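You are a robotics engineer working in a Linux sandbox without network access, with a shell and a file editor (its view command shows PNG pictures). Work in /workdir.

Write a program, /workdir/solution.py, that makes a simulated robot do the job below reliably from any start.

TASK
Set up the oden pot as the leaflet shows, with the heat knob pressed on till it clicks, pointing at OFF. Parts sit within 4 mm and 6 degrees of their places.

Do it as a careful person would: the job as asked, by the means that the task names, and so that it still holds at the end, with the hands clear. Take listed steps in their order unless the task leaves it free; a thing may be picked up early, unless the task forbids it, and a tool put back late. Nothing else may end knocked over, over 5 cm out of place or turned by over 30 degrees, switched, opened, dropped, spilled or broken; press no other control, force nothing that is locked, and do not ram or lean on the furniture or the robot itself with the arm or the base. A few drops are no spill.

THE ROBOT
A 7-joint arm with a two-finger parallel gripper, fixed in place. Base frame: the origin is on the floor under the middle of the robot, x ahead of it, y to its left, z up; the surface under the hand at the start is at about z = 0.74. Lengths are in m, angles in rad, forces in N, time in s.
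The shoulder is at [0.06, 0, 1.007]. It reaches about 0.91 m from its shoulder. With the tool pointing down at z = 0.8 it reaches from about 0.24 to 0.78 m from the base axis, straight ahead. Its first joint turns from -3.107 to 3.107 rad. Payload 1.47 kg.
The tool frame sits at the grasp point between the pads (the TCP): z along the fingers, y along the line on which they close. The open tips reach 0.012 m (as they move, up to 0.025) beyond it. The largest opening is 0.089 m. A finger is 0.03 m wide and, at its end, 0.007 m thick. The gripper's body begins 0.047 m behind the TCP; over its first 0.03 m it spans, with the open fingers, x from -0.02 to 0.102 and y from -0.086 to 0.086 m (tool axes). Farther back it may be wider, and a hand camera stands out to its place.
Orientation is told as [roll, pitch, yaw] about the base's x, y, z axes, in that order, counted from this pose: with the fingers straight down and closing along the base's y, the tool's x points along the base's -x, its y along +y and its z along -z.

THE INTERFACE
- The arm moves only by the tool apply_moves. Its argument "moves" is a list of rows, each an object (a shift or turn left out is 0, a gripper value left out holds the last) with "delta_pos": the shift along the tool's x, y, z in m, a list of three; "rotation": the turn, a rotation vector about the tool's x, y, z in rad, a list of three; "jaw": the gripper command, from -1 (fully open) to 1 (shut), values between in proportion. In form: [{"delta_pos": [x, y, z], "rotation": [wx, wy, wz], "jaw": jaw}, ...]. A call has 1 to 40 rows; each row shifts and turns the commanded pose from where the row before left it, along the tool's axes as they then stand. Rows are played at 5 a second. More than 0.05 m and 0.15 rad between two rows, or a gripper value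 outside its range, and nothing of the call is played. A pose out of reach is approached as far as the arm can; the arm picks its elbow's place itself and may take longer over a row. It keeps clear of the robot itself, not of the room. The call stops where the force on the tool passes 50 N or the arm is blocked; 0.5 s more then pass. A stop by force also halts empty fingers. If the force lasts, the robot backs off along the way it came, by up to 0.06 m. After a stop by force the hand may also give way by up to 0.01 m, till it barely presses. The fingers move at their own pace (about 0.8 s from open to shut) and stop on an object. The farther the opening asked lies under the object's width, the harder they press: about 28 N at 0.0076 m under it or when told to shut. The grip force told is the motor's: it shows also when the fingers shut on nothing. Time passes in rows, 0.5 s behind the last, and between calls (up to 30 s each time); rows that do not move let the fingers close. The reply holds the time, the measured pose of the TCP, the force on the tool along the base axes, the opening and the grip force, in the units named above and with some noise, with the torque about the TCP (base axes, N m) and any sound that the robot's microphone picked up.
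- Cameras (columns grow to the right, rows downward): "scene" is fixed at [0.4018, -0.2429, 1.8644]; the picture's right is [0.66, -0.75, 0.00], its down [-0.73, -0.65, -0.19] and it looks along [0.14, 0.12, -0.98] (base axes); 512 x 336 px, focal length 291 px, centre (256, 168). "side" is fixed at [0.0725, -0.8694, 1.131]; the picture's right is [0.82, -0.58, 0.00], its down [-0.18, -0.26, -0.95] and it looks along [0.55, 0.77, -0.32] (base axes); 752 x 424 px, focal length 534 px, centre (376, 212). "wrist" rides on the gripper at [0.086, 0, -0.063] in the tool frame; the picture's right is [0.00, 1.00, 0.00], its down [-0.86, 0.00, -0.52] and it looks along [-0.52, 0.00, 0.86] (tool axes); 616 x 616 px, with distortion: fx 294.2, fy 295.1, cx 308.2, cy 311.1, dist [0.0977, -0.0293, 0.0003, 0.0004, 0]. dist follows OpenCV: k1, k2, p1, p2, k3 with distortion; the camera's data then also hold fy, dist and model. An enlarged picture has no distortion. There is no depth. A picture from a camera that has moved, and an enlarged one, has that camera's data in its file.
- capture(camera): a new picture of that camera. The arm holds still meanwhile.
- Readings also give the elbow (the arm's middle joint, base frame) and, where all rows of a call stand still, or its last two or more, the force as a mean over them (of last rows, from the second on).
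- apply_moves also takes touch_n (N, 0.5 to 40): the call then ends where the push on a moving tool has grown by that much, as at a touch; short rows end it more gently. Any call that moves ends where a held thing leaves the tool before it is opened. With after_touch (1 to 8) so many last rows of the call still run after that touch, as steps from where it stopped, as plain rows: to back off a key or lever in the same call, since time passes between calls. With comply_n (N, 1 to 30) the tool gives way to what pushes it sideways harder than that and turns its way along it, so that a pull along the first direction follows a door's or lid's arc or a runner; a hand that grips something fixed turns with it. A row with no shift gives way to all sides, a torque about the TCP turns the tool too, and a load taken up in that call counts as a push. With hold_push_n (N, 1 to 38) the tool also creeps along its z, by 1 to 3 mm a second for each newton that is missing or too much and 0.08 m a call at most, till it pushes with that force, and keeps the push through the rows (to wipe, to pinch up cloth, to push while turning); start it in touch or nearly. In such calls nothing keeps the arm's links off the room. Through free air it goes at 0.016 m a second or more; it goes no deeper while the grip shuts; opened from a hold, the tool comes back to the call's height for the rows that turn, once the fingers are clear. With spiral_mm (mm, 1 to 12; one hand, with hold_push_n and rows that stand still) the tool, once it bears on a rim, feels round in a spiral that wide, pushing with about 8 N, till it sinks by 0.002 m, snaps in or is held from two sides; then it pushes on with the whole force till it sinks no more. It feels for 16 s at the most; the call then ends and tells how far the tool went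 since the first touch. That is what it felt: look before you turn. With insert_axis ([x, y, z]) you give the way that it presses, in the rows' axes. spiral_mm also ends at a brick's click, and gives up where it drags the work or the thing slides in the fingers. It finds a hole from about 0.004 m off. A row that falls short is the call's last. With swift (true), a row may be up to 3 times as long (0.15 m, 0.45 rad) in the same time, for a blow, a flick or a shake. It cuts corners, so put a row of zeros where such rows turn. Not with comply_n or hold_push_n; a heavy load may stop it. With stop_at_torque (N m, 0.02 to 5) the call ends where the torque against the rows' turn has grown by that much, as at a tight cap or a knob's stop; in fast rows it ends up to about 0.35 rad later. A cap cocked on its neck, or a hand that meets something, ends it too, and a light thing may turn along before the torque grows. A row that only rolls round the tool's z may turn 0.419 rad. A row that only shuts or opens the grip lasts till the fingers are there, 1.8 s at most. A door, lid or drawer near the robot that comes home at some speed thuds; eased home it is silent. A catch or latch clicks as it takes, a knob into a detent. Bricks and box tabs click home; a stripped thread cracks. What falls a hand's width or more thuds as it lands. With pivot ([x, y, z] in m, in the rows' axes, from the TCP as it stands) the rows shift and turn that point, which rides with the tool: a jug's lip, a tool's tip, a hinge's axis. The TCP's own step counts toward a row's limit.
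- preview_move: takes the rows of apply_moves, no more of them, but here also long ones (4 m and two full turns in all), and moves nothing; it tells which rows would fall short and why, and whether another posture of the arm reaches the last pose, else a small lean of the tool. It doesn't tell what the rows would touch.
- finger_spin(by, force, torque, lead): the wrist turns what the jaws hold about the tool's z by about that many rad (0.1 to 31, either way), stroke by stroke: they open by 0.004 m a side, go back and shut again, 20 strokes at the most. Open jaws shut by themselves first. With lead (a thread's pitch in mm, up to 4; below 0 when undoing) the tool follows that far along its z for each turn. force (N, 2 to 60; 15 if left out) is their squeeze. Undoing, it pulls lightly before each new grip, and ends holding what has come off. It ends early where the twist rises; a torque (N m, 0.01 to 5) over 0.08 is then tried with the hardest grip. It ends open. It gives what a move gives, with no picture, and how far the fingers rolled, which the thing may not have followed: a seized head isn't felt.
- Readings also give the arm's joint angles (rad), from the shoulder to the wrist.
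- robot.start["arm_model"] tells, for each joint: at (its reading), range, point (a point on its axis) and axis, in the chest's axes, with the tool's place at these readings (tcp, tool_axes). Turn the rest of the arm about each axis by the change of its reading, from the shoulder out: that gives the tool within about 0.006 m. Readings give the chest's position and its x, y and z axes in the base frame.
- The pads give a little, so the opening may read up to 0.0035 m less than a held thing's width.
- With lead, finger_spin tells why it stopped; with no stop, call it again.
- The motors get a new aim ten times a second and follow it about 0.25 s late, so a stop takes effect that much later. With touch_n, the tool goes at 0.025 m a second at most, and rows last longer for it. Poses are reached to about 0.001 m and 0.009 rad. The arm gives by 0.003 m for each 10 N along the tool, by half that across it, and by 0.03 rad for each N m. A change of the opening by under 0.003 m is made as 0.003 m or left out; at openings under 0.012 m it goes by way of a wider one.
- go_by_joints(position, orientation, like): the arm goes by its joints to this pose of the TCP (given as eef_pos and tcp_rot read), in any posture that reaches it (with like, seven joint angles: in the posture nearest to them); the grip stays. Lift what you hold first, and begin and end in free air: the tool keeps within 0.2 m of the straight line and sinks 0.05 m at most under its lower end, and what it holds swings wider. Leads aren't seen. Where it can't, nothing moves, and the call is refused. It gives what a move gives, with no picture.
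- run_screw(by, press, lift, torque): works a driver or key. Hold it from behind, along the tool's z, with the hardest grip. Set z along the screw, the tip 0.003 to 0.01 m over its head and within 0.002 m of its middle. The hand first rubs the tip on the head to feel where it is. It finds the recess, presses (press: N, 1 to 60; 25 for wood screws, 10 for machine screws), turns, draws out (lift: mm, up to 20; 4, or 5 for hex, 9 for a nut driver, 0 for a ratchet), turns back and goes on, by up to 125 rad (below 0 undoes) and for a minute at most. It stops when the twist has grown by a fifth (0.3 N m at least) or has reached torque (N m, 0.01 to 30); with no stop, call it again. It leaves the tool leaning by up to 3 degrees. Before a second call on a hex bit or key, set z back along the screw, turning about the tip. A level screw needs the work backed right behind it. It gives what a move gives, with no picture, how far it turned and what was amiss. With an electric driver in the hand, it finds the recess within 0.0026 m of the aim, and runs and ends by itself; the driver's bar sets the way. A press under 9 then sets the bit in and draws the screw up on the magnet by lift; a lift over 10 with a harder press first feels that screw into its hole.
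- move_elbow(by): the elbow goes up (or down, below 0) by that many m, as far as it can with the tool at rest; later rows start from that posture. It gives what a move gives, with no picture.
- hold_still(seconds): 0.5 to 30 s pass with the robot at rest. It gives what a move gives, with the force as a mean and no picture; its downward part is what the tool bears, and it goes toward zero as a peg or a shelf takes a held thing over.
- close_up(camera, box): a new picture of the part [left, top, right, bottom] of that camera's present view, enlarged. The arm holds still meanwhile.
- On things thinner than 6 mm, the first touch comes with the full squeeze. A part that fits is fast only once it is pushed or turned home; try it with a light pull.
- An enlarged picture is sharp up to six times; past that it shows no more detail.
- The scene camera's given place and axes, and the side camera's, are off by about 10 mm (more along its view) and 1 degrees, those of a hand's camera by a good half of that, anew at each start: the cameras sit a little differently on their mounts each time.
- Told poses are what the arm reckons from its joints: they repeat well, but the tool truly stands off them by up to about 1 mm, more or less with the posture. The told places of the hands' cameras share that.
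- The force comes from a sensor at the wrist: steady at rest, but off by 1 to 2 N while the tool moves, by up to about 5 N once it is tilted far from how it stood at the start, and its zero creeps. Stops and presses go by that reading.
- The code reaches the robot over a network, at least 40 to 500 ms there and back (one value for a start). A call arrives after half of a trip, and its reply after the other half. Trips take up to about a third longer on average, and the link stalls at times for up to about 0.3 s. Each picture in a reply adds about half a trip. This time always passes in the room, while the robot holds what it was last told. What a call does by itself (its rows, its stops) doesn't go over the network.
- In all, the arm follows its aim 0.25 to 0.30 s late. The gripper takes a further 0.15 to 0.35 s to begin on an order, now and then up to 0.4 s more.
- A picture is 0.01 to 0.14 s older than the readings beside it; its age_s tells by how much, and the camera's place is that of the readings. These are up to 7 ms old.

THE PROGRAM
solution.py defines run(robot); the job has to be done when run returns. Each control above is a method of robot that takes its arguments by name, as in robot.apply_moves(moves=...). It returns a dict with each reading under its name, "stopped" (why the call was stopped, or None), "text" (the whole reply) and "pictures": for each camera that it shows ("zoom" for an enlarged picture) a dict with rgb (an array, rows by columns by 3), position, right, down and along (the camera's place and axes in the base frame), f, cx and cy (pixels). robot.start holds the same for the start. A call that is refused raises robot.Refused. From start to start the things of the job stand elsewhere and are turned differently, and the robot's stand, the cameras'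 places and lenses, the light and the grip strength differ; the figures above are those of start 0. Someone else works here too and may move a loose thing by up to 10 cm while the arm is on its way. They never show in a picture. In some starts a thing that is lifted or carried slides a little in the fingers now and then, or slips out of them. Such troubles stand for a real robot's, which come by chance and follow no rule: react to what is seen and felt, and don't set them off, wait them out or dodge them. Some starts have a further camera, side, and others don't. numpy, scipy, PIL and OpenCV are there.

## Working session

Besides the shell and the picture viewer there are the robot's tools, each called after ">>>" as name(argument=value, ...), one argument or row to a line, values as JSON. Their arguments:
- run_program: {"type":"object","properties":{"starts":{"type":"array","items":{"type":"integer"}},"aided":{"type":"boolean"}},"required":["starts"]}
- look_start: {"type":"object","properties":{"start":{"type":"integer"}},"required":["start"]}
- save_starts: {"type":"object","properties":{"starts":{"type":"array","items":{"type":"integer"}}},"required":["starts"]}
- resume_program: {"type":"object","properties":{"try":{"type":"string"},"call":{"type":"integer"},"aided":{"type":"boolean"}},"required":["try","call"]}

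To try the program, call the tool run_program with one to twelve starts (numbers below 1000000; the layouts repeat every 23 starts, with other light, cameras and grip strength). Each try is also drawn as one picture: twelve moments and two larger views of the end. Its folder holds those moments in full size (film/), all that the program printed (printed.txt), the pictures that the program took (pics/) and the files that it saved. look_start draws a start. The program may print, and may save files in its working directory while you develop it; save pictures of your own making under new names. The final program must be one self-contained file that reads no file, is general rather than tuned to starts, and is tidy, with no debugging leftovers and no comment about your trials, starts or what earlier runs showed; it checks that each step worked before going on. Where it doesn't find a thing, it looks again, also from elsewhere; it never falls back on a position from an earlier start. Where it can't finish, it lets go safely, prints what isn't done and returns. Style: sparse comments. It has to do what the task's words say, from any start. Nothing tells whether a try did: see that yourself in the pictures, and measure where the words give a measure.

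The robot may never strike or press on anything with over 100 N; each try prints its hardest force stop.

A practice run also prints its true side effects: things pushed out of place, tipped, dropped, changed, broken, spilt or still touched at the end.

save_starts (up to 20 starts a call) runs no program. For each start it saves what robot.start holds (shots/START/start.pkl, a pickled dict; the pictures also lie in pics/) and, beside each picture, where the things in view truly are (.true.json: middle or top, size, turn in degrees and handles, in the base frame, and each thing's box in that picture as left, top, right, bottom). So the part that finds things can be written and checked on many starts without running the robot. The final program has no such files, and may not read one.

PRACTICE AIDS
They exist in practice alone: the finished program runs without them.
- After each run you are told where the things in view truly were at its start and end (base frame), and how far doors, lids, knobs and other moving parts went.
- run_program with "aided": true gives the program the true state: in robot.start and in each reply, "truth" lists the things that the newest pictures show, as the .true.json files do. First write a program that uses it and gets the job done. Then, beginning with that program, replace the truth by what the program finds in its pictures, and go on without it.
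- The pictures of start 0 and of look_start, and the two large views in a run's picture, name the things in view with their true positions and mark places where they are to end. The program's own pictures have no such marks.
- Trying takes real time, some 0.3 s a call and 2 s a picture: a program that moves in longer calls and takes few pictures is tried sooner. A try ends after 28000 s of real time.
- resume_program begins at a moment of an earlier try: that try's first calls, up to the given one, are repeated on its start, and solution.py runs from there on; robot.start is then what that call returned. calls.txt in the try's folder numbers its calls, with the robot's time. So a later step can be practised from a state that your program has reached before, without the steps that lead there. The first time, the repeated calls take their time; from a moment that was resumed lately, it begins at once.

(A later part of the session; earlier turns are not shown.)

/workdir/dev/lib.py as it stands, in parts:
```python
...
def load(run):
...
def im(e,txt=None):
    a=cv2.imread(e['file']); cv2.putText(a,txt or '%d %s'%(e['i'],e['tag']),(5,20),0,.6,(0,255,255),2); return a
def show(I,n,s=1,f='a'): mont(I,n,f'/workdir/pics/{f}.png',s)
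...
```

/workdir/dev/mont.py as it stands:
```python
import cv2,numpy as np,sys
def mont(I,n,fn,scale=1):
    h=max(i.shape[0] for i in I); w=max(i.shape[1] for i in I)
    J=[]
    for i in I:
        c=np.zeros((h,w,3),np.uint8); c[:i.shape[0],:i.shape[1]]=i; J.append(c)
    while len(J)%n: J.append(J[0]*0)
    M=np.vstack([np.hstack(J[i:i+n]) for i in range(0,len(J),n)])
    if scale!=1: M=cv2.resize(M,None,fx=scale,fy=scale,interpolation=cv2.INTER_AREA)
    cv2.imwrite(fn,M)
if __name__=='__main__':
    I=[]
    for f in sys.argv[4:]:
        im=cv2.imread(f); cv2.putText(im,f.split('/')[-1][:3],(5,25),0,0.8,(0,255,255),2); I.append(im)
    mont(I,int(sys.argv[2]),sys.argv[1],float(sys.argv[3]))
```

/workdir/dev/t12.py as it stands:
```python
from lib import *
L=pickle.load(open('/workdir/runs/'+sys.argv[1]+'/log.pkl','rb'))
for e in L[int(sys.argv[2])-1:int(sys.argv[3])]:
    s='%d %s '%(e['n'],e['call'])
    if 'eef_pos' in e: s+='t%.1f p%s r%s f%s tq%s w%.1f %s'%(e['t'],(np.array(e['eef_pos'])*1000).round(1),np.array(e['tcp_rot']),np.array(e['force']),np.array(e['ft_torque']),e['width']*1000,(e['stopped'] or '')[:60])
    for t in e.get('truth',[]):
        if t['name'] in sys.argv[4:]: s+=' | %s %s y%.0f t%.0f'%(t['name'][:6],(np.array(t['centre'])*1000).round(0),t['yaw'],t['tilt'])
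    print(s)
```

```bash
cd /workdir/dev && rm -f ../pics/a.png; python -c "
from lib import *
P=load('020_start17'); Q=load('020_start19'); R=load('020_start16')
show([im(P[i]) for i in (122,128,130)]+[im(Q[i]) for i in (72,74,76)],3,0.75)
"; python t12.py 020_start19 315 324 'short divider' | sed -E 's/ tq\[[^]]*\]//; s/ +/ /g' | cut -c1-190; python t12.py 020_start17 484 491 | sed -E 's/ tq\[[^]]*\]//; s/ +/ /g' | cut -c1-150
```

```text
315 apply_moves t567.4 p[615.2 229.6 847.8] r[-0.01 0.2 -2.97] f[-0.3 0.6 -0.9] w0.0 | short [625. 136. 756.] y-80 t121 | short [420. 90. 796.] y131 t0
316 apply_moves t568.8 p[615.6 229.5 806.9] r[-0.01 0.2 -2.97] f[-0.3 0.9 -0.8] w0.0 | short [625. 136. 756.] y-80 t121 | short [420. 90. 796.] y131 t0
317 apply_moves t570.7 p[615.4 229.7 785.2] r[-0.01 0.2 -2.97] f[-0.2 0.7 -1.3] w0.0 | short [625. 136. 756.] y-80 t121 | short [420. 90. 796.] y131 t0
318 apply_moves t571.6 p[615.3 229.7 785.2] r[-0.01 0.2 -2.97] f[-0.6 0.7 -1.2] w0.0 | short [625. 136. 756.] y-80 t121 | short [420. 90. 796.] y131 t0
319 apply_moves t573.6 p[619.9 202.1 785.7] r[-0.01 0.2 -2.97] f[-0.5 1. -1. ] w0.0 | short [626. 135. 755.] y-80 t119 | short [420. 90. 796.] y131 t0
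320 apply_moves t574.5 p[619.7 207. 785.9] r[-0.01 0.2 -2.97] f[-0.4 0.7 -1. ] w0.0 | short [626. 135. 755.] y-80 t119 | short [420. 90. 796.] y131 t0
321 apply_moves t575.4 p[619.2 207.6 800.7] r[-0.01 0.2 -2.97] f[-0.4 0.8 -0.9] w0.0 | short [626. 135. 755.] y-80 t119 | short [420. 90. 796.] y131 t0
322 apply_moves t579.6 p[633.2 160.3 850.1] r[0. 0. 1.84] f[-0.1 0.6 -1.2] w0.0 | short [626. 135. 755.] y-80 t119 | short [420. 90. 796.] y131 t0
323 apply_moves t580.5 p[633.2 160.5 850. ] r[0. 0. 1.84] f[-0.5 0.8 -0.9] w0.0 | short [626. 135. 755.] y-80 t119 | short [420. 90. 796.] y131 t0
324 capture | short [626. 135. 755.] y-80 t119 | short [420. 90. 796.] y131 t0
484 apply_moves t1053.8 p[590.6 335. 786.2] r[0. 0. 1.83] f[1. 0.4 0.1] w0.0 
485 apply_moves t1056.4 p[590.6 335.5 764.5] r[0. 0. 1.83] f[ 0.6 -0.1 0.6] w0.0 stopped in row 6: the force on the tool changed by as much a
486 apply_moves t1057.6 p[590.6 335.5 764.5] r[0. 0. 1.83] f[0.6 0.2 0.4] w0.0 
487 apply_moves t1059.9 p[597.9 307.7 764.4] r[0. 0. 1.83] f[ 1. 0.3 -0.1] w0.0 
488 apply_moves t1061.2 p[596.5 312.3 764.3] r[0. 0. 1.83] f[0.5 0.3 0. ] w0.0 
489 apply_moves t1062.5 p[596.2 312.4 779.1] r[0. 0. 1.83] f[ 0.3 0.3 -0.6] w0.0 
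490 apply_moves t1064.8 p[603.3 220. 827.2] r[-0. 0. 2.02] f[0.4 0.6 0.1] w0.0 
491 apply_moves t1066.0 p[603.1 220. 826.9] r[-0. 0. 2.02] f[ 0.4 0.2 -0.2] w0.0 
```

View /workdir/pics/a.png

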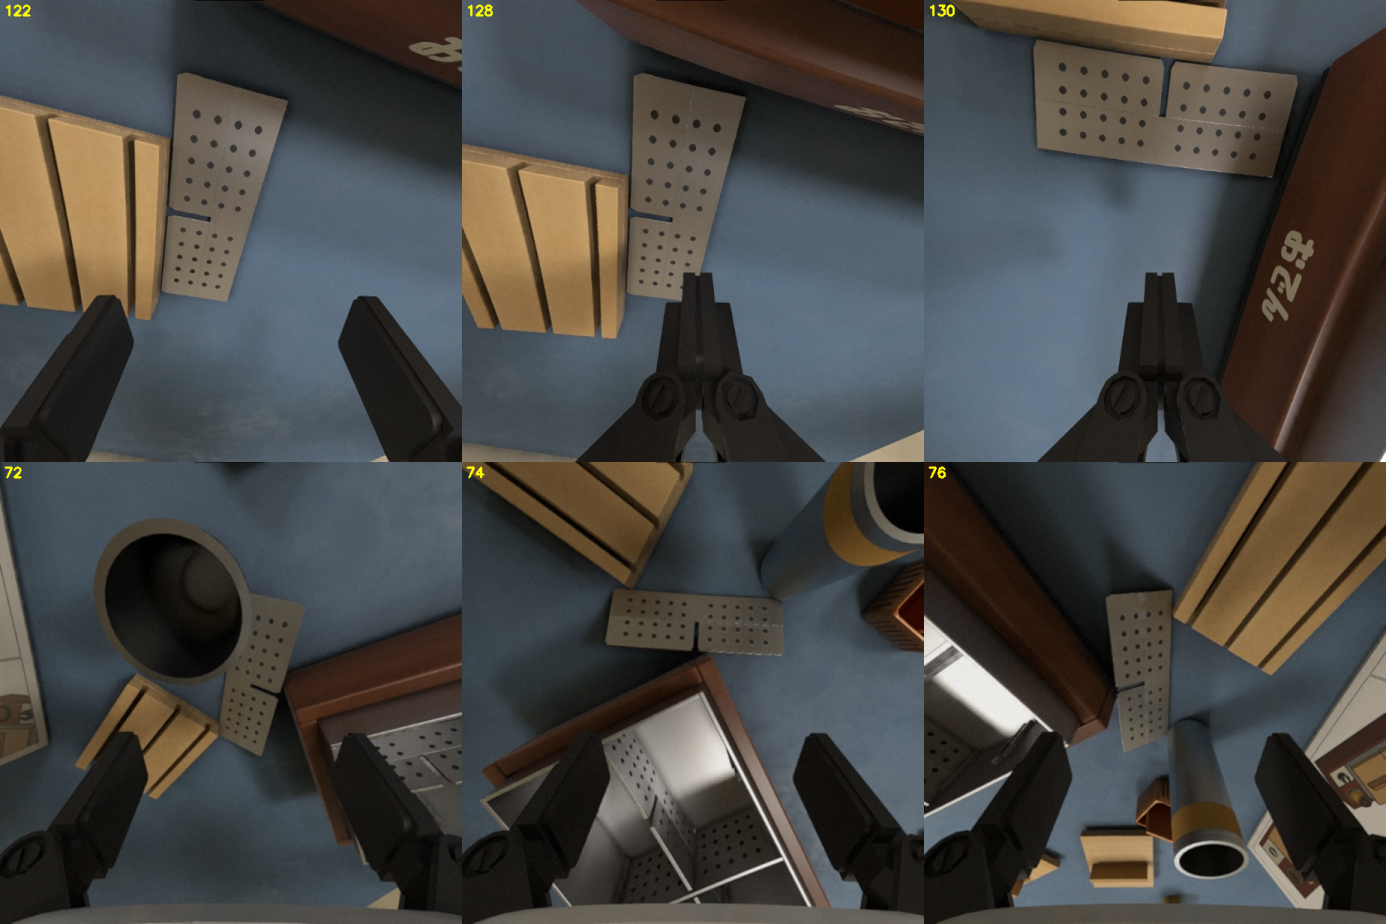

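```bash
cd /workdir/dev; ls; wc -l src/*.py; cat build.sh; cat src/a_geom.py src/b_kinds.py
```

```text
base0.py
base1.py
build.sh
cal14.pkl
cal2_14.pkl
cal_005_start21.pkl
cal_006_start14.pkl
cals.pkl
ed.py
i0.pkl
i1.pkl
lib.py
m.py
m2.py
m3.py
m4.py
m_heater.py
m_parts.py
mont.py
n.sh
o0.txt
o1.txt
par.sh
plantest.py
src
src_014
src_017
t1.py
t10.py
t11.py
t12.py
t13.py
t2.py
t3.py
t4.py
t5.py
t6.py
t7.py
t8.py
t9.py
tt.py
world0.pkl
world1.pkl
   215 src/a_geom.py
   144 src/b_kinds.py
   146 src/c_arm.py
   128 src/d_view.py
   160 src/e_plan.py
   227 src/f_find.py
   738 src/g_job.py
    38 src/x1.py
    36 src/x_drops.py
    38 src/y_truth.py
    46 src/z_aid.py
    15 src/zz_run.py
  1931 total
cd /workdir/dev/src && cat [a-g]_*.py z_aid.py $1 zz_run.py > /workdir/solution.py && python -c "import ast;ast.parse(open('/workdir/solution.py').read())" && python -m pyflakes /workdir/solution.py 2>/dev/null | head
"""Sets up the oden pot in the leaflet's order, measuring everything with the hand camera."""
from collections import namedtuple
from itertools import islice, product

import cv2
import numpy as np
from scipy.optimize import least_squares
from scipy.spatial import ConvexHull
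from scipy.spatial.transform import Rotation

MM = 1e-3
PI = np.pi
TABLE = 0.74
SHOULDER = np.array([0.06, 0.0])
DOWN = np.diag([1.0, -1.0, -1.0])
RANDOM = np.random.default_rng(0)


class Trouble(Exception):
    """A step did not work out."""


class Stuck(Exception):
    """There is no way to go on."""


# ---------------------------------------------------------------- geometry

def turn(vector):
    return cv2.Rodrigues(np.array(vector, float))[0]


def about_z(angle):
    return turn([0, 0, angle])


def rotvec(R):
    return Rotation.from_matrix(R[:3, :3]).as_rotvec()


def frame(position=(0, 0, 0), R=np.eye(3)):
    T = np.eye(4)
    T[:3, :3], T[:3, 3] = R, position
    return T


def straight(T):
    """Takes the rounding errors out of a frame."""
    return frame(T[:3, 3], turn(rotvec(T)))


def upright(x, y, z, yaw=0.0):
    return frame((x, y, z), about_z(yaw))


def inverse(T):
    return frame(-T[:3, :3].T @ T[:3, 3], T[:3, :3].T)


def apply(T, points):
    return np.asarray(points) @ T[:3, :3].T + T[:3, 3]


def shifted(T, x=0.0, y=0.0, z=0.0):
    return frame((x, y, z)) @ T


def yaw_of(T):
    return np.arctan2(T[1, 0] - T[0, 1], T[0, 0] + T[1, 1])


def tilt_of(T):
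    return np.arccos(np.clip(T[2, 2], -1, 1))


def wrap(angle, period=2 * PI):
    return (angle + period / 2) % period - period / 2


def unit(vectors):
    return vectors / (np.linalg.norm(vectors, axis=-1, keepdims=True) + 1e-12)


def to_polar(T):
    """Radius, azimuth, height, lean (two values) and heading of a tool pose, seen from the shoulder."""
    x, y = T[:2, 3] - SHOULDER
    azimuth = np.arctan2(y, x)
    R = about_z(-azimuth) @ T[:3, :3]
    lean = unit(np.cross([0, 0, -1.0], R[:, 2])) * np.arccos(np.clip(-R[2, 2], -1, 1))
    flat = turn(-lean) @ R
    return np.array([np.hypot(x, y), azimuth, T[2, 3], lean[0], lean[1], np.arctan2(flat[1, 0], flat[0, 0])])


def from_polar(state):
    radius, azimuth, height, lean_x, lean_y, heading = state
    x, y = SHOULDER + radius * np.array([np.cos(azimuth), np.sin(azimuth)])
    return frame((x, y, height), about_z(azimuth) @ turn([lean_x, lean_y, 0]) @ about_z(heading) @ DOWN)


def oblong(x0, x1, y0, y1, z):
    return np.array([[x0, y0, z], [x1, y0, z], [x1, y1, z], [x0, y1, z]]) * MM


def ring(radius, z, x=0.0, y=0.0, count=16):
    a = (np.arange(count) + 0.5) * 2 * PI / count
    return np.c_[x + radius * np.cos(a), y + radius * np.sin(a), np.full(count, z)] * MM


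def along(a, b, spacing):
    return np.linspace(a, b, int(np.linalg.norm(b - a) / spacing) + 2)


class Solid:
    """A convex body between two outlines."""

    def __init__(self, first, second):
        self.first, self.second = first, second
        self.corners = np.vstack([first, second])
        self.planes = np.unique(ConvexHull(self.corners).equations.round(6), axis=0)

    def skin(self, spacing):
        """Points on its sides and ends."""
        rims = []
        for outline in (self.first, self.second):
            centre = outline.mean(0)
            for share in np.linspace(0, 1, int(np.abs(outline - centre).max() / spacing) + 2)[1:-1]:
                rims.append(centre + share * (outline - centre))
        for share in np.linspace(0, 1, int(np.abs(self.second - self.first).max() / spacing) + 2):
            rims.append(self.first + share * (self.second - self.first))
        return np.vstack([along(a, b, spacing)[1:] for rim in rims for a, b in zip(rim, np.roll(rim, 1, 0))])

    def hides(self, eye, points, margin):
        """Which points are behind it, seen from the eye; a margin above zero swells it."""
        normals, offsets = self.planes[:, :3], self.planes[:, 3] - margin
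        here, there = points @ normals.T + offsets, normals @ eye + offsets
        cross = here / np.where(here == there, 1e-12, here - there)
        enter = np.where(here > 0, np.where(there > 0, 2, cross), 0).max(1)
        leave = np.where((here <= 0) & (there > 0), cross, 1).min(1)
        return enter < leave

    def distances(self, eye, rays):
        """How far along each ray it lies; infinite where the ray misses it."""
        planes = self.planes.astype(np.float32)
        rates = planes[:, :3] @ rays.T
        cross = -(planes[:, :3] @ eye + planes[:, 3])[:, None] / np.where(rates == 0, 1e-9, rates)
        enter, leave = np.where(rates < 0, cross, 0).max(0), np.where(rates >= 0, cross, np.inf).min(0)
        return np.where(enter < leave, enter, np.inf)


def box(x0, x1, y0, y1, z0, z1):
    return Solid(oblong(x0, x1, y0, y1, z0), oblong(x0, x1, y0, y1, z1))


def drum(r0, r1, z0, z1, x=0.0, y=0.0):
    return Solid(ring(r0, z0, x, y), ring(r1, z1, x, y))


def tray(x, y, wall, floor, top):
    return [box(-x, x, -y, y, 0, floor), box(-x, x, -y, wall - y, 0, top), box(-x, x, y - wall, y, 0, top),
            box(-x, wall - x, -y, y, 0, top), box(x - wall, x, -y, y, 0, top)]


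# An edge point is a row: place, direction, the normals of its two faces, and 1 if it only shows as a contour.

UP = np.array([0, 0, 1.0])


def stroke(a, b, first, second, spacing=5.0, contour=0):
    a, b = np.array(a, float), np.array(b, float)
    count = max(2, int(np.linalg.norm(b - a) / spacing))
    points = a + (b - a) * np.linspace(0, 1, count + 2)[1:-1, None]
    return np.c_[points * MM, np.tile(np.r_[unit(b - a), first, second, contour], (count, 1))]


def outline(corners, normal, spacing=5.0):
    return np.vstack([stroke(a, b, normal, normal, spacing) for a, b in zip(corners, np.roll(corners, -1, 0))])


def brim(x0, x1, y0, y1, z, up=1, out=1, spacing=5.0):
    """The four edges between a level face and the walls that face out or in."""
    corners = oblong(x0, x1, y0, y1, z) / MM
    return np.vstack([stroke(a, b, up * UP, out * unit(np.cross(b - a, UP)), spacing)
                      for a, b in zip(corners, np.roll(corners, -1, 0))])


def posts(x, y, z0, z1, spacing=5.0):
    return np.vstack([stroke((i * x, j * y, z0), (i * x, j * y, z1), (i, 0, 0), (0, j, 0), spacing)
                      for i, j in product((1, -1), repeat=2)])


def circle(radius, z, first=(0, 1), second=(0, 1), x=0.0, y=0.0, count=36):
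    """The faces' normals are given as outward and upward parts."""
    out = ring(1 / MM, 0, count=count)
    return np.c_[ring(radius, z, x, y, count), np.cross(UP, out), first[0] * out + first[1] * UP,
                 second[0] * out + second[1] * UP, np.zeros(count)]


def flank(r0, r1, z0, z1, spacing=5.0):
    out = ring(1 / MM, 0, count=32)
    normals = np.roll(out, 1, 0) + out + 2 * (r0 - r1) / (z1 - z0) * UP
    return np.vstack([stroke(r0 * o + z0 * UP, r1 * o + z1 * UP, a, b, spacing, 1)
                      for o, a, b in zip(out, normals, np.roll(normals, -1, 0))])


def dots(places, z):
    """Points that show from all sides."""
    return np.array([[x * MM, y * MM, z * MM, 1, 0, 0, *UP, *-UP, 0] for x, y in places])


def facing(edges, eyes):
    """Which edge points are turned to each eye."""
    first, second = [eyes @ n.T > (n * edges[:, :3]).sum(1) for n in (edges[:, 6:9], edges[:, 9:12])]
    return np.where(edges[:, 12] > 0, first != second, first | second)


# ---------------------------------------------------------------- the things (mm, from the middle of their foot)

# across: the closing line's angle, None on round things; floor: lowest height for the fingertips;
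# slack: how far the closing line may be off, so that the thing turns into line; rough: a cost, on grips that
# only serve to set it down elsewhere; side: the roll about x after which this is a grip from above.
Grip = namedtuple('Grip', 'x y across floor width opening slack rough side', defaults=(0.0, 0.0, 0.0))


# Bounds on warmth, greenness and brightness, counted from the table's colour.
COLOURS = {'table': ((-1, -1, -9), (0.1, 1, 9)), 'grey': ((0.22, -0.04, -9), (0.52, 0.04, 9)),
           'white': ((0.22, -0.04, 0.15), (0.52, 0.04, 9)), 'dark': ((0.2, -0.04, -9), (0.5, 0.06, -0.15)),
           'wood': ((0.58, 0.025, -9), (1.2, 0.16, 9)), 'brown': ((0.55, -0.2, -9), (1.3, -0.02, 0.3)),
           'cool': ((-1, -1, -9), (0.5, 1, 9)), 'warm': ((0.35, -0.03, -9), (1.2, 0.16, 9)),
           'copper': ((1.0, -1, -9), (9, 0.02, -0.1)), 'yellow': ((0.4, 0.05, -9), (1.5, 1, 9))}


class Kind:
    """period: the turn after which it looks the same; sides: the quarter turns by which it can topple."""

    def __init__(self, name, solids, edges, paint, period, grips=(), details=(), sides=0):
        self.name, self.solids, self.period, self.grips, self.sides = name, solids, period, grips, sides
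        self.round = any(grip.across is None for grip in grips)
        self.edges = np.vstack([*edges, *details])
        self.sketch = np.random.default_rng(0).permutation(np.vstack(edges))[:200]
        self.paint = np.vstack([np.zeros((0, 13))] + list(paint.values()))
        self.tints = np.array([list(COLOURS).index(colour) for colour, spots in paint.items() for _ in spots], int)
        self.skin = np.vstack([solid.skin(0.012) for solid in solids])
        self.height = self.skin[:, 2].max()
        self.radius = np.linalg.norm(self.skin[:, :2], axis=1).max()
        self.middle = frame((0, 0, self.height / 2))

    def rolled(self, angle):
        """A turn about the line through its middle along x."""
        return self.middle @ frame(R=turn([angle, 0, 0])) @ inverse(self.middle)


def divider(name, half, slots, mouth, spots):
    """The slots run from the middle height to the edge at the height of the mouth."""
    edges, holes = [posts(half, 1.5, 0, 56), brim(-half, half, -1.5, 1.5, 56 - mouth, up=np.sign(28 - mouth))], []
    for left, right in zip([-half] + [x + 4.3 for x in slots], [x - 4.3 for x in slots] + [half]):
        edges.append(brim(left, right, -1.5, 1.5, mouth, up=np.sign(mouth - 28)))
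    for side, x, end in product((1, -1), slots, (1, -1)):
        edges.append(stroke((x + 2.2 * end, 1.5 * side, 28), (x + 2.2 * end, 1.5 * side, 5 + 0.82 * mouth), (0, side, 0), (0, side, 0), 3))
    for side, column, z in product((1, -1), range(-8, 9), (32.1, 43.4)):
        x = 12.05 * column
        if abs(x) < half - 8 and min(abs(x - slot) for slot in slots) > 6:
            holes += [np.r_[(x + 2 * i) * MM, 1.5 * side * MM, (z + 2 * j) * MM, j, 0, i, 0, side, 0, 0, side, 0, 0]
                      for i, j in ((1, 0), (-1, 0), (0, 1), (0, -1))]
    grips = [Grip(x, 0, PI / 2, 30, 3, 18) for x in spots]
    grips += [Grip(x, 0, PI / 2, floor, 3, 18, 0, floor / 20 - 1, side)
              for x, floor, side in product((0, 42, -42, half - 24, 24 - half, half - 10, 10 - half), (30, 41, 49), (0, PI))]
    grips += [Grip(x, 0, PI / 2, 27.7, 56, 68, 0, 2, side) for x, side in product((0, 20, -20, 45, -45), (PI / 2, -PI / 2))]
    return Kind(name, [box(-half, half, -1.5, 1.5, 0, 56)], edges, {}, PI, grips, details=holes, sides=2)


def lid(name, period, pierced):
    grips = [Grip(x, 0, PI / 2, 17, 12, 35) for x in (0, 15, -15)]
    grips += [Grip(x, 0, PI / 2, 17, 12, 70, 0.9, 0.5) for x in (0, 25, -25)]
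    edges = [brim(-55, 55, -83, 83, 14), brim(-55, 55, -83, 83, 5.3, up=-1), brim(-45.5, 45.5, -5.5, 5.5, 35.5)]
    board, middle = dots(product((-49, 20, 49), (-76, -40, 0, 40, 76)), 12), dots(ring(9 / MM, 0, -16.3 / MM, 39.3 / MM, 5)[:, :2], 10)
    if pierced:
        edges.append(circle(27, 14, x=-16.3, y=39.3, count=60))
    paint = {'wood': board, 'cool': middle} if pierced else {'wood': np.vstack([board, middle, middle * np.r_[-1, -1, np.ones(11)]])}
    return Kind(name, [box(-55, 55, -83, 83, 5.3, 14), box(-46, 46, -6, 6, 14, 36), box(-45, 45, -70, 70, 0, 5.3)],
                edges, paint, period, grips)


HEATER = Kind('oden heater',
              [box(-156, 156, -95, 95, 0, 24), box(-156, 156, -95, -83, 0, 70), box(-156, 156, 83, 95, 0, 70),
               box(-156, -144, -95, 95, 0, 70), box(82, 156, -95, 95, 0, 70), drum(3, 3, 70, 82, 119, -45),
               drum(25, 25, 70, 80, 119, 42)],
              [outline(oblong(84.2, 154.2, -80, -10, 70.3) / MM, UP, 3), circle(66, 24.7, x=-31, count=80), circle(19.8, 24.7, x=-31),
               brim(-155, 155, -94.4, 94.4, 70, spacing=8), circle(25, 80, x=119, y=42)],
              {'brown': dots([*product((-150, -75, 0, 75, 150), (-89, 89)), (-150, -30), (-150, 30), (95, 3), (145, 3)], 70),
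               'white': dots(product((100, 138), (-64, -45, -26)), 70), 'grey': circle(42, 24.7, x=-31, count=8)}, 2 * PI)
STAND = Kind('divider stand', [box(-65, 65, -50, 50, 0, 24)],
             [brim(-65, 65, -50, 50, 24), brim(-65, 65, -50, 50, 0, up=-1), posts(65, 50, 0, 24)],
             {'wood': dots(product((-56, -20, 20, 56), (-44, -18, 18, 44)), 22)}, PI)
LEAFLET = Kind('leaflet', [Solid(oblong(0, 193, -210, 210, 0), oblong(136, 142, -210, 210, 265))],
               [outline([(138, 210, 265), (0, 210, 1), (0, -210, 1), (138, -210, 265)], (-0.87, 0, 0.5), 10)],
               {'white': outline([(135, 204, 260), (3, 204, 6), (3, -204, 6), (135, -204, 260)], (-0.87, 0, 0.5), 40)}, 2 * PI)
KNOB = Kind('heat knob', [drum(17, 15.6, 0, 19.2)],
            [circle(15.6, 19.2, (1, 0.3)), circle(17, 0, (1, 0), (0, -1)), flank(17, 17, 0, 11, 3), circle(4, 0, (0, -1), (0, -1), count=16),
             outline([(4.25, 13.2, 20), (4.25, -4, 20), (0, -16.8, 20), (-4.25, -4, 20), (-4.25, 13.2, 20)], UP, 1.5)],
            {'dark': dots(product((-10, 10), (-6, 0, 6)), 15), 'white': stroke((0, -10, 20), (0, 14, 20), UP, UP, 7)},
            2 * PI, [Grip(0, 0, None, 4, 34, 55), Grip(0, 0, None, 3, 34, 55, 0, 0.5, PI)], sides=2)
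PAN = Kind('inner pan', tray(110, 80, 2.8, 3.5, 70),
           [brim(-110, 110, -80, 80, 70), brim(-107.2, 107.2, -77.2, 77.2, 70, out=-1), posts(110, 80, 0, 70, 8),
            brim(-110, 110, -80, 80, 0, up=-1, spacing=12), brim(-107.2, 107.2, -77.2, 77.2, 3.5, up=0, out=-1, spacing=12)],
           {'grey': dots(product((-100, -35, 35, 100), (-70, 0, 70)), 66)}, PI, [Grip(0, y, PI / 2, 48, 3, 25) for y in (78.6, -78.6)])
LONG = divider('long divider', 106, (-36.2, 36.2), 56, (0, 20, -20, 45, -45))
SHORT = divider('short divider', 76, (0,), 0, (28, -28, 42, -42))
SLOTS = ((LONG, 36), (SHORT, 0), (SHORT, -36))
RACK = Kind('loaded stand', STAND.solids + [box(-kind.radius / MM, kind.radius / MM, y - 1.5, y + 1.5, 10, 66) for kind, y in SLOTS],
            [brim(-kind.radius / MM, kind.radius / MM, y - 1.5, y + 1.5, 66) for kind, y in SLOTS] + [STAND.edges[::2]],
            {'warm': dots(product((-45, 0, 45), (-44, -18, 18)), 24)}, 2 * PI)
BASKET = Kind('tofu basket', tray(28, 28, 2, 3, 33) + [box(-25.3, 25.3, -2, 2, 0, 57)],
              [brim(-28, 28, -28, 28, 33, spacing=3), brim(-25.3, 25.3, -2, 2, 57, spacing=3), brim(-27, 27, -27, 27, 0, up=-1),
               posts(27, 27, 0, 32), posts(25.3, 2, 35, 57)],
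              {'copper': np.vstack([dots(product((-20, 20), repeat=2), z) for z in (6, 25)] + [dots([(-18, 0), (0, 0), (18, 0)], 48)])}, PI,
              [Grip(0, 0, PI / 2, 36, 4, 22), Grip(0, 0, PI / 2, 36, 4, 45, 0.6, 0.5),
               Grip(0, 0, 0, 8, 56, 84, 0.3, 0.5), Grip(0, 0, PI / 2, 8, 56, 84, 0.3, 0.5)], sides=1)
PIERCED = lid('pierced lid', 2 * PI, True)
PLAIN = lid('plain lid', PI, False)
WARMER = Kind('sake warmer', [drum(24.7, 24.7, 0, 125)],
              [circle(24.5, 125, (1, 0)), circle(21.5, 125), circle(24.9, 118, (1, 0), (1, 0)), circle(24.9, 100, (1, 0), (1, 0)),
               circle(24.5, 0, (1, 0), (0, -1)), flank(24.5, 24.5, 0, 125, 8)],
              {'yellow': circle(24.9, 109, (1, 0), (1, 0), count=16), 'dark': circle(12, 125, count=6)}, 0,
              [Grip(0, 0, None, 101, 49, 68), Grip(0, 0, None, 50, 49, 68, 0, 0.05)], sides=1)
MUSTARD = Kind('mustard pot', [drum(19, 23.2, 0, 14), drum(23.2, 23.2, 14, 40), drum(21, 18, 40, 46), drum(5, 6, 46, 55)],
               [circle(6, 55, (1, 0), count=16), circle(18.1, 45.9, (1, 1)), circle(20.7, 42.3, (1, 1), (1, 1)),
                circle(23.2, 40, (1, 0), (1, 1)), circle(19, 0, (1, 0), (0, -1)), flank(23.2, 23.2, 16, 40)],
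               {'yellow': circle(23.2, 26, (1, 0), (1, 0), count=16), 'brown': circle(12, 46, count=8)}, 0,
               [Grip(0, 0, None, 15, 46, 66)], sides=1)

FENCE = Kind('room beside the table', [box(0, 300, -600, 600, 0, 500)], [posts(1, 1, 0, 1)], {}, PI)


def joined(things):
    """The first thing with the others in it, as one kind that shows what is seen from above."""
    places = [inverse(things[0].pose) @ thing.pose for thing in things]
    solids = [Solid(apply(T, solid.first), apply(T, solid.second)) for T, thing in zip(places, things) for solid in thing.kind.solids]

    def from_above(rows, T):
        rows = np.c_[apply(T, rows[:, :3]), (rows[:, 3:12].reshape(-1, 3) @ T[:3, :3].T).reshape(-1, 9), rows[:, 12]]
        return rows[~np.any([solid.hides(UP, rows[:, :3], -0.001) for solid in solids], axis=0)]

    kind = things[0].kind
    paint = {list(COLOURS)[tint]: from_above(kind.paint[kind.tints == tint], places[0]) for tint in set(kind.tints)}
    return Kind(kind.name, solids, [from_above(thing.kind.edges, T) for T, thing in zip(places, things)], paint, kind.period)


class Thing:
    """pose is None while it is not known; last is where it was then seen or lost."""

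    def __init__(self, kind, pose=None):
        self.kind, self.pose, self.last = kind, pose, None
        self.placed, self.tries, self.failed_holds = False, 0, []

    def lose(self):
        self.pose, self.last, self.placed = None, self.last if self.pose is None else self.pose, False
```

```bash
cd /workdir/dev; cat src/c_arm.py src/e_plan.py
```

```text
# ---------------------------------------------------------------- the arm

def tip_reach(width):
    """How far the fingertips stand beyond the TCP at an opening."""
    return np.interp(width / MM, [0, 12, 34, 50, 70, 89], [24.7, 25.3, 24.8, 23.1, 18.9, 12.5]) * MM


def finger_solids(width):
    half, tip = width / MM / 2, tip_reach(width) / MM
    levels = [(7, tip), (12, tip - 33), (42, -47)]
    rims = [oblong(-15, 15, half, half + thick, z) for thick, z in levels]
    return [Solid(a * [1, side, 1], b * [1, side, 1]) for side in (1, -1) for a, b in zip(rims, rims[1:])]


PALM = np.vstack([solid.skin(0.015) for solid in (box(-25, 25, -86, 86, -85, -47), box(0, 104, -30, 30, -95, -45),
                                                  drum(48, 48, -270, -85))])
BALL = unit(np.array([p for p in product(np.linspace(-1, 1, 7), repeat=3) if max(map(abs, p)) == 1 and p[2] <= 0]))
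FELL_SHORT = 'the arm fell short'


class Arm:
    def __init__(self, robot):
        self.robot = robot
        start, model = robot.start, robot.start['arm_model']
        chest = frame(start['chest position'], np.array(start['chest axes']).T)
        self.zero, self.limits = np.array(model['at']), np.array(model['range'])
        self.pivots, self.axes = apply(chest, model['point']), unit(np.array(model['axis']) @ chest[:3, :3].T)
        self.tool = chest @ frame(model['tcp'], Rotation.from_matrix(np.array(model['tool_axes']).T).as_matrix())
        self.sounds = []
        self.read(start)
        self.aim = self.pose

    def forward(self, joints):
        R, shift, pivots, axes = np.eye(3), np.zeros(3), [], []
        for pivot, axis, angle in zip(self.pivots, self.axes, joints - self.zero):
            pivots.append(R @ pivot + shift)
            axes.append(R @ axis)
            R = R @ turn(axis * angle)
            shift = pivots[-1] - R @ pivot
        return frame(shift, R) @ self.tool, np.array(pivots), np.array(axes)

    def solve(self, T):
        """Joint angles for a pose with the elbow up, or None where it is too near the arm's limits."""
        _, azimuth, _, _, _, heading = to_polar(T)
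        joints = np.array([azimuth, 0.3, 0, 1.4, 0, 1.3, -heading])
        for _ in range(25):
            now, pivots, axes = self.forward(joints)
            error = np.r_[T[:3, 3] - now[:3, 3], cv2.Rodrigues(T[:3, :3] @ now[:3, :3].T)[0].ravel()]
            if np.abs(error).max() < 1e-4:
                inside = np.all(joints > self.limits[:, 0] + 0.1) and np.all(joints < self.limits[:, 1] - 0.1)
                return joints if inside and joints[3] > 0.66 and joints[5] > 0.12 and abs(joints[6]) < 2.7 else None
            jacobian = np.vstack([np.cross(axes, now[:3, 3] - pivots).T, axes.T])
            jacobian[:, 2] = 0
            step = jacobian.T @ np.linalg.solve(jacobian @ jacobian.T + 1e-5 * np.eye(6), error)
            joints += step * min(1, 0.4 / np.abs(step).max())
            joints[3] = max(joints[3], 0.5)
        return None

    def within_reach(self, T):
        """The pose, leaned outward or righted as far as it takes to reach it."""
        state = to_polar(T)
        for angle, way in product(np.arange(0, 1.2, 0.04), ([0, 1], unit(state[3:5]))):
            leaned = from_polar(state - angle * np.r_[0, 0, 0, way, 0])
            if self.solve(leaned) is not None:
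                return leaned
        return T

    def link_points(self, joints):
        pivots = self.forward(joints)[1]
        wrist, elbow = pivots[5], pivots[3]
        return np.vstack([wrist + 0.075 * BALL] + [wrist + s * (elbow - wrist) + 0.06 * BALL for s in (0.25, 0.5)])

    def read(self, reply):
        R = Rotation.from_euler('xyz', reply['tcp_rot']).as_matrix() @ np.diag([-1.0, 1, -1])
        self.reply, self.pose, self.width = reply, frame(reply['eef_pos'], R), reply['width']
        self.joints = np.array(reply['joint angles'])
        self.sounds += [reply['heard']] if reply.get('heard') else []
        return reply

    def jump(self, T):
        """Goes to a pose by the joints, which also sets the posture right."""
        joints = self.solve(T)
        angles = Rotation.from_matrix(T[:3, :3] @ np.diag([-1.0, 1, -1])).as_euler('xyz')
        try:
            reply = self.robot.go_by_joints(position=T[:3, 3].tolist(), orientation=angles.tolist(),
                                            like=None if joints is None else joints.tolist())
        except self.robot.Refused:
            return False
        self.read(reply)
        self.aim = self.pose if reply['stopped'] else T
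        return not reply['stopped']

    def play(self, poses, **options):
        """Runs through the poses, a row each; tells why it was stopped, if it was."""
        for first in range(0, len(poses), 40):
            batch = [self.aim] + list(poses[first:first + 40])
            steps = [inverse(a) @ b for a, b in zip(batch, batch[1:])]
            rows = [{'delta_pos': step[:3, 3].tolist(), 'rotation': rotvec(step).tolist()} for step in steps]
            stopped = self.read(self.robot.apply_moves(moves=rows, **options))['stopped']
            self.aim = batch[-1]
            if 'out of reach' in self.reply['text'] or np.linalg.norm((self.aim - self.pose)[:3, 3]) > 0.03:
                stopped = stopped or FELL_SHORT
            if stopped:
                kept = np.linalg.norm(rotvec(inverse(self.aim) @ self.pose)) < 0.012
                self.aim = frame(self.pose[:3, 3], (self.aim if kept else self.pose)[:3, :3])
                return stopped
        return None

    def line(self, T, pace=0.02, **options):
        shift, twist = T[:3, 3] - self.aim[:3, 3], rotvec(inverse(self.aim) @ T)
        count = int(max(np.linalg.norm(shift) / pace, np.linalg.norm(twist) / 0.07)) + 1
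        shares = np.arange(1, count + 1) / count
        return self.play([frame(self.aim[:3, 3] + s * shift, self.aim[:3, :3] @ turn(s * twist)) for s in shares], **options)

    def settle(self, T):
        """Goes to a nearby pose and takes out any drift between the aim and the measured pose."""
        for _ in range(3):
            stopped = self.line(T)
            error = inverse(T) @ self.pose
            if stopped or (np.linalg.norm(error[:3, 3]) < 0.001 and np.linalg.norm(rotvec(error)) < 0.01):
                return stopped
            self.aim = self.pose
        return None

    def set_opening(self, width):
        self.read(self.robot.apply_moves(moves=[{'jaw': float(np.clip(1 - width / 0.0445, -1, 1))}, {}]))
        return self.width

    def feel(self):
        return np.array(self.read(self.robot.hold_still(seconds=0.5))['mean force'])


def spread(states, pace):
    """Rows through polar waypoints, easing off at each one."""
    poses = []
    for a, b in zip(states, states[1:]):
        change = b - a
        length = max(np.linalg.norm(change[:3] * [1, max(a[0], b[0]), 1]) / pace,
                     (abs(change[1] + change[5]) + np.linalg.norm(change[3:5]) + 0.5 * abs(change[1])) / (2.8 * pace))
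        if length > 0.01:
            weights = np.ones(int(length) + 2)
            weights[[0, -1]] = 0.5
            poses += [from_polar(a + share * change) for share in np.cumsum(weights) / weights.sum()]
    return poses


# ---------------------------------------------------------------- planning

class Relief:
    """The height of everything on the table, swollen by a margin."""
    CELL, ORIGIN, SHAPE = 0.002, np.array([-0.3, -1.0]), (1000, 750)

    def __init__(self, things, margin, floor=TABLE):
        self.heights = np.full(self.SHAPE, floor, np.float32)
        for pose, solid in [(thing.pose, solid) for thing in things for solid in thing.kind.solids]:
            corners, mask = apply(pose, solid.corners), np.zeros(self.SHAPE, np.uint8)
            cv2.fillConvexPoly(mask, cv2.convexHull(np.round((corners[:, :2] - self.ORIGIN) / self.CELL).astype(np.int32)), 1)
            left, top, width, height = cv2.boundingRect(mask)
            window = np.s_[top:top + height, left:left + width]
            y, x = np.mgrid[window] * self.CELL + self.ORIGIN[::-1, None, None]
            roof = np.full(x.shape, corners[:, 2].max())
            for a, b, c, d in solid.planes @ inverse(pose):
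                if c > 0.3:
                    roof = np.minimum(roof, -(a * x + b * y + d) / c)
            self.heights[window] = np.maximum(self.heights[window], roof * mask[window])
        size = 2 * int(round(margin / self.CELL)) + 1
        self.heights = cv2.dilate(self.heights, cv2.getStructuringElement(cv2.MORPH_ELLIPSE, (size, size)))

    def under(self, points):
        cells = np.clip(np.round((points[..., :2] - self.ORIGIN) / self.CELL).astype(int), 0, np.array(self.SHAPE[::-1]) - 1)
        return self.heights[cells[..., 1], cells[..., 0]]

    def gap(self, points):
        """The least height of the points over what lies under them."""
        return (points[..., 2] - self.under(points)).min(-1)


Grasp = namedtuple('Grasp', 'cost grip tool hold')  # hold: the thing's pose in the tool's frame
Push = namedtuple('Push', 'shift first last')
SHUT = Grip(0, 0, None, 0, 0, 0)


def grasp_in(grip, heading, tilt, roll):
    """The tool's pose in the frame of a grip; a tilt raises the camera's side."""
    flat, sign = about_z(heading), np.copysign(0.015, tilt)
    R = flat @ turn([roll, 0, 0]) @ turn([0, -tilt, 0]) @ DOWN
    depth = grip.width / 125 * np.sin(tilt) ** 2 - np.cos(tilt) ** 2
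    corner = np.array([grip.x, grip.y, grip.floor]) * MM + flat @ [sign * depth, 0.012 * roll, 0]
    return frame(corner + R @ [sign, 0, -tip_reach(grip.width * MM)], R)


def grasps(thing, rough):
    """Ways to take a thing, the most natural first."""
    kind, pose, found = thing.kind, thing.pose, []
    fallen, rolls = tilt_of(pose) > 0.2, [0.0]
    if kind in (LONG, SHORT) and tilt_of(pose) < 0.1:
        pose, rolls = upright(*pose[:3, 3], yaw_of(pose)), [0.0, 0.035, -0.035, 0.07, -0.07]
    for grip in kind.grips:
        base = pose @ kind.rolled(grip.side)
        pinch = grip.side % PI > 0
        if (grip.rough and not rough) or base[2, 2] < (0.93 if pinch else -0.5):
            continue
        tilts = np.arange(5) / 10 if not rough else [0.0] if pinch else np.arange(-16, 17) / 10 if fallen else np.arange(11) / 10
        if grip.across is not None:
            headings = grip.across + np.array([PI, -PI]) / 2
        elif tilt_of(base) > 0.2:
            headings = np.arctan2(base[2, 1], base[2, 0]) + np.add.outer([0, PI], np.arange(-3, 4) * 0.12).ravel()
        else:
            headings = to_polar(base @ frame(R=DOWN))[1] - yaw_of(base) + np.arange(24) * PI / 12
        skews = np.linspace(-grip.slack, grip.slack, 7) if grip.slack else [0.0]
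        pivot = frame(np.array([grip.x, grip.y, 0]) * MM)
        for heading, tilt, roll, skew in product(headings, tilts, rolls, skews):
            tool = base @ pivot @ frame(R=about_z(skew)) @ inverse(pivot) @ grasp_in(grip, heading, tilt, roll)
            hold = inverse(kind.rolled(grip.side) @ grasp_in(grip, heading, tilt, 0.0))
            x, y, z = apply(hold, kind.skin).T
            if tool[2, 2] > 0.05 or np.any((z < -0.043) & (x > -0.05) & (x < 0.11) & (abs(y) < 0.09)):
                continue
            swing = abs(to_polar(tool)[5])
            cost = abs(tilt) + np.arccos(-tool[2, 2].clip(-1, 1)) + 5 * abs(roll) + abs(skew) + abs(grip.x) / 60
            cost += abs(tool[2, 1]) * kind.round
            if swing < 2.7 and not any(np.allclose(hold, failed) for failed in thing.failed_holds):
                found.append(Grasp(cost + 0.03 * swing ** 3 + grip.rough, grip, tool, hold))
    return sorted(found, key=lambda grasp: grasp.cost)


def way_out(tool):
    """The direction in which open fingers leave what is between them."""
    slope = tool[2, 1]
    return UP if abs(slope) < 0.09 else unit(UP - slope * tool[:3, 1]) if abs(slope) < 0.5 else -tool[:3, 2]


class Planner:
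    """Checks hand poses against the things round one thing."""

    def __init__(self, arm, others):
        self.arm, self.fingers = arm, {}
        self.tight, self.roomy = Relief(others, 0.002), Relief(others, 0.01)

    def strain(self, tool, grip):
        """What it costs to have the hand at a pose, opening and closing; None where it cannot be there."""
        if grip not in self.fingers:
            self.fingers[grip] = np.vstack([solid.skin(0.005) for width in (grip.width, grip.opening)
                                            for solid in finger_solids(width * MM)])
        way = way_out(tool)
        path = [tool] if way is UP else [shifted(tool, *(way * back)) for back in (0, 0.017, 0.034, 0.05)]
        for T in path:
            if T[2, 2] > 0.05 or self.roomy.gap(apply(T, PALM)) < 0.005 or self.tight.gap(apply(T, self.fingers[grip])) < 0.001:
                return None
        joints = self.arm.solve(tool)
        if joints is None or self.arm.solve(shifted(path[-1], z=0.015)) is None:
            return None
        if self.roomy.gap(self.arm.link_points(joints)) < 0.005:
            return None
        return 0.03 * abs(joints[6]) ** 3 + 0.3 * (self.roomy.gap(apply(tool, self.fingers[grip])) < 0.001)

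    def transfer(self, thing, places, rough=False, limit=np.inf):
        """The best grasp and the place among those given that it can bring the thing to."""
        best = (limit, None, None)
        for grasp in grasps(thing, rough):
            if grasp.cost >= best[0]:
                break
            pick = self.strain(grasp.tool, grasp.grip)
            if pick is None:
                continue
            for place in places(grasp):
                put = self.strain(place @ inverse(grasp.hold), grasp.grip)
                if put is not None and grasp.cost + pick + put < best[0]:
                    best = (grasp.cost + pick + put, grasp, place)
        return best[1:]

    def pushes(self, thing):
        """Ways to slide a thing along without meeting another."""
        points, outline = apply(thing.pose, thing.kind.skin), Relief([thing], 0.006, floor=0)
        axis = thing.pose[:, 2 if thing.kind.round else 0]
        least, found = min(self.tight.gap(points), 0) - 0.002, []
        for angle, length in product(np.arctan2(axis[1], axis[0]) + np.arange(8) * PI / 4, (0.02, 0.04, 0.07, 0.11)):
            way = about_z(angle)[:, 0]
            if self.tight.gap(points + along(0 * way, length * way, 0.004)[:, None]).min() > least:
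                strokes = (self.stroke(outline, points.mean(0) + about_z(angle)[:, 1] * aside, way * length, about_z(angle + twist))
                           for aside, twist in product((0, 0.01, -0.01), np.arange(4) * PI / 2))
                found += islice(filter(None, strokes), 1)
        return found

    def stroke(self, outline, spot, shift, flat):
        """The push along a line through a spot, with the fingertips as low as they can be; None where there is no room."""
        fingers, way = np.vstack([PALM] + [solid.skin(0.005) for solid in finger_solids(0)]), unit(shift)
        for lean in np.arange(0, 1.1, 0.2):
            R = from_polar(to_polar(frame(spot, flat @ DOWN)) - [0, 0, 0, 0, lean, 0])[:3, :3]
            first = frame(spot - R[:, 2] * tip_reach(0), R)
            first = shifted(first, z=TABLE - apply(first, fingers)[:, 2].min())
            while outline.gap(apply(first, fingers)) < 0:
                first = shifted(first, *(-0.003 * way))
            swept = apply(first, fingers) + along(0 * way, shift + 0.008 * way, 0.008)[:, None]
            lift = 0.0012 - self.tight.gap(swept).min()
            first = shifted(first, z=lift)
            last = shifted(first, *(shift + 0.008 * way))
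            if outline.gap(swept[2] + lift * UP) < -0.0015 and all(self.strain(T, SHUT) is not None for T in (first, last)):
                return Push(shift, first, last)
        return None


def variants(kind, pose):
    """The poses that count as the same for a thing of this kind."""
    return [pose @ frame(R=about_z(a)) for a in np.arange(0, 2 * PI - 0.01, kind.period or PI / 6)]
```

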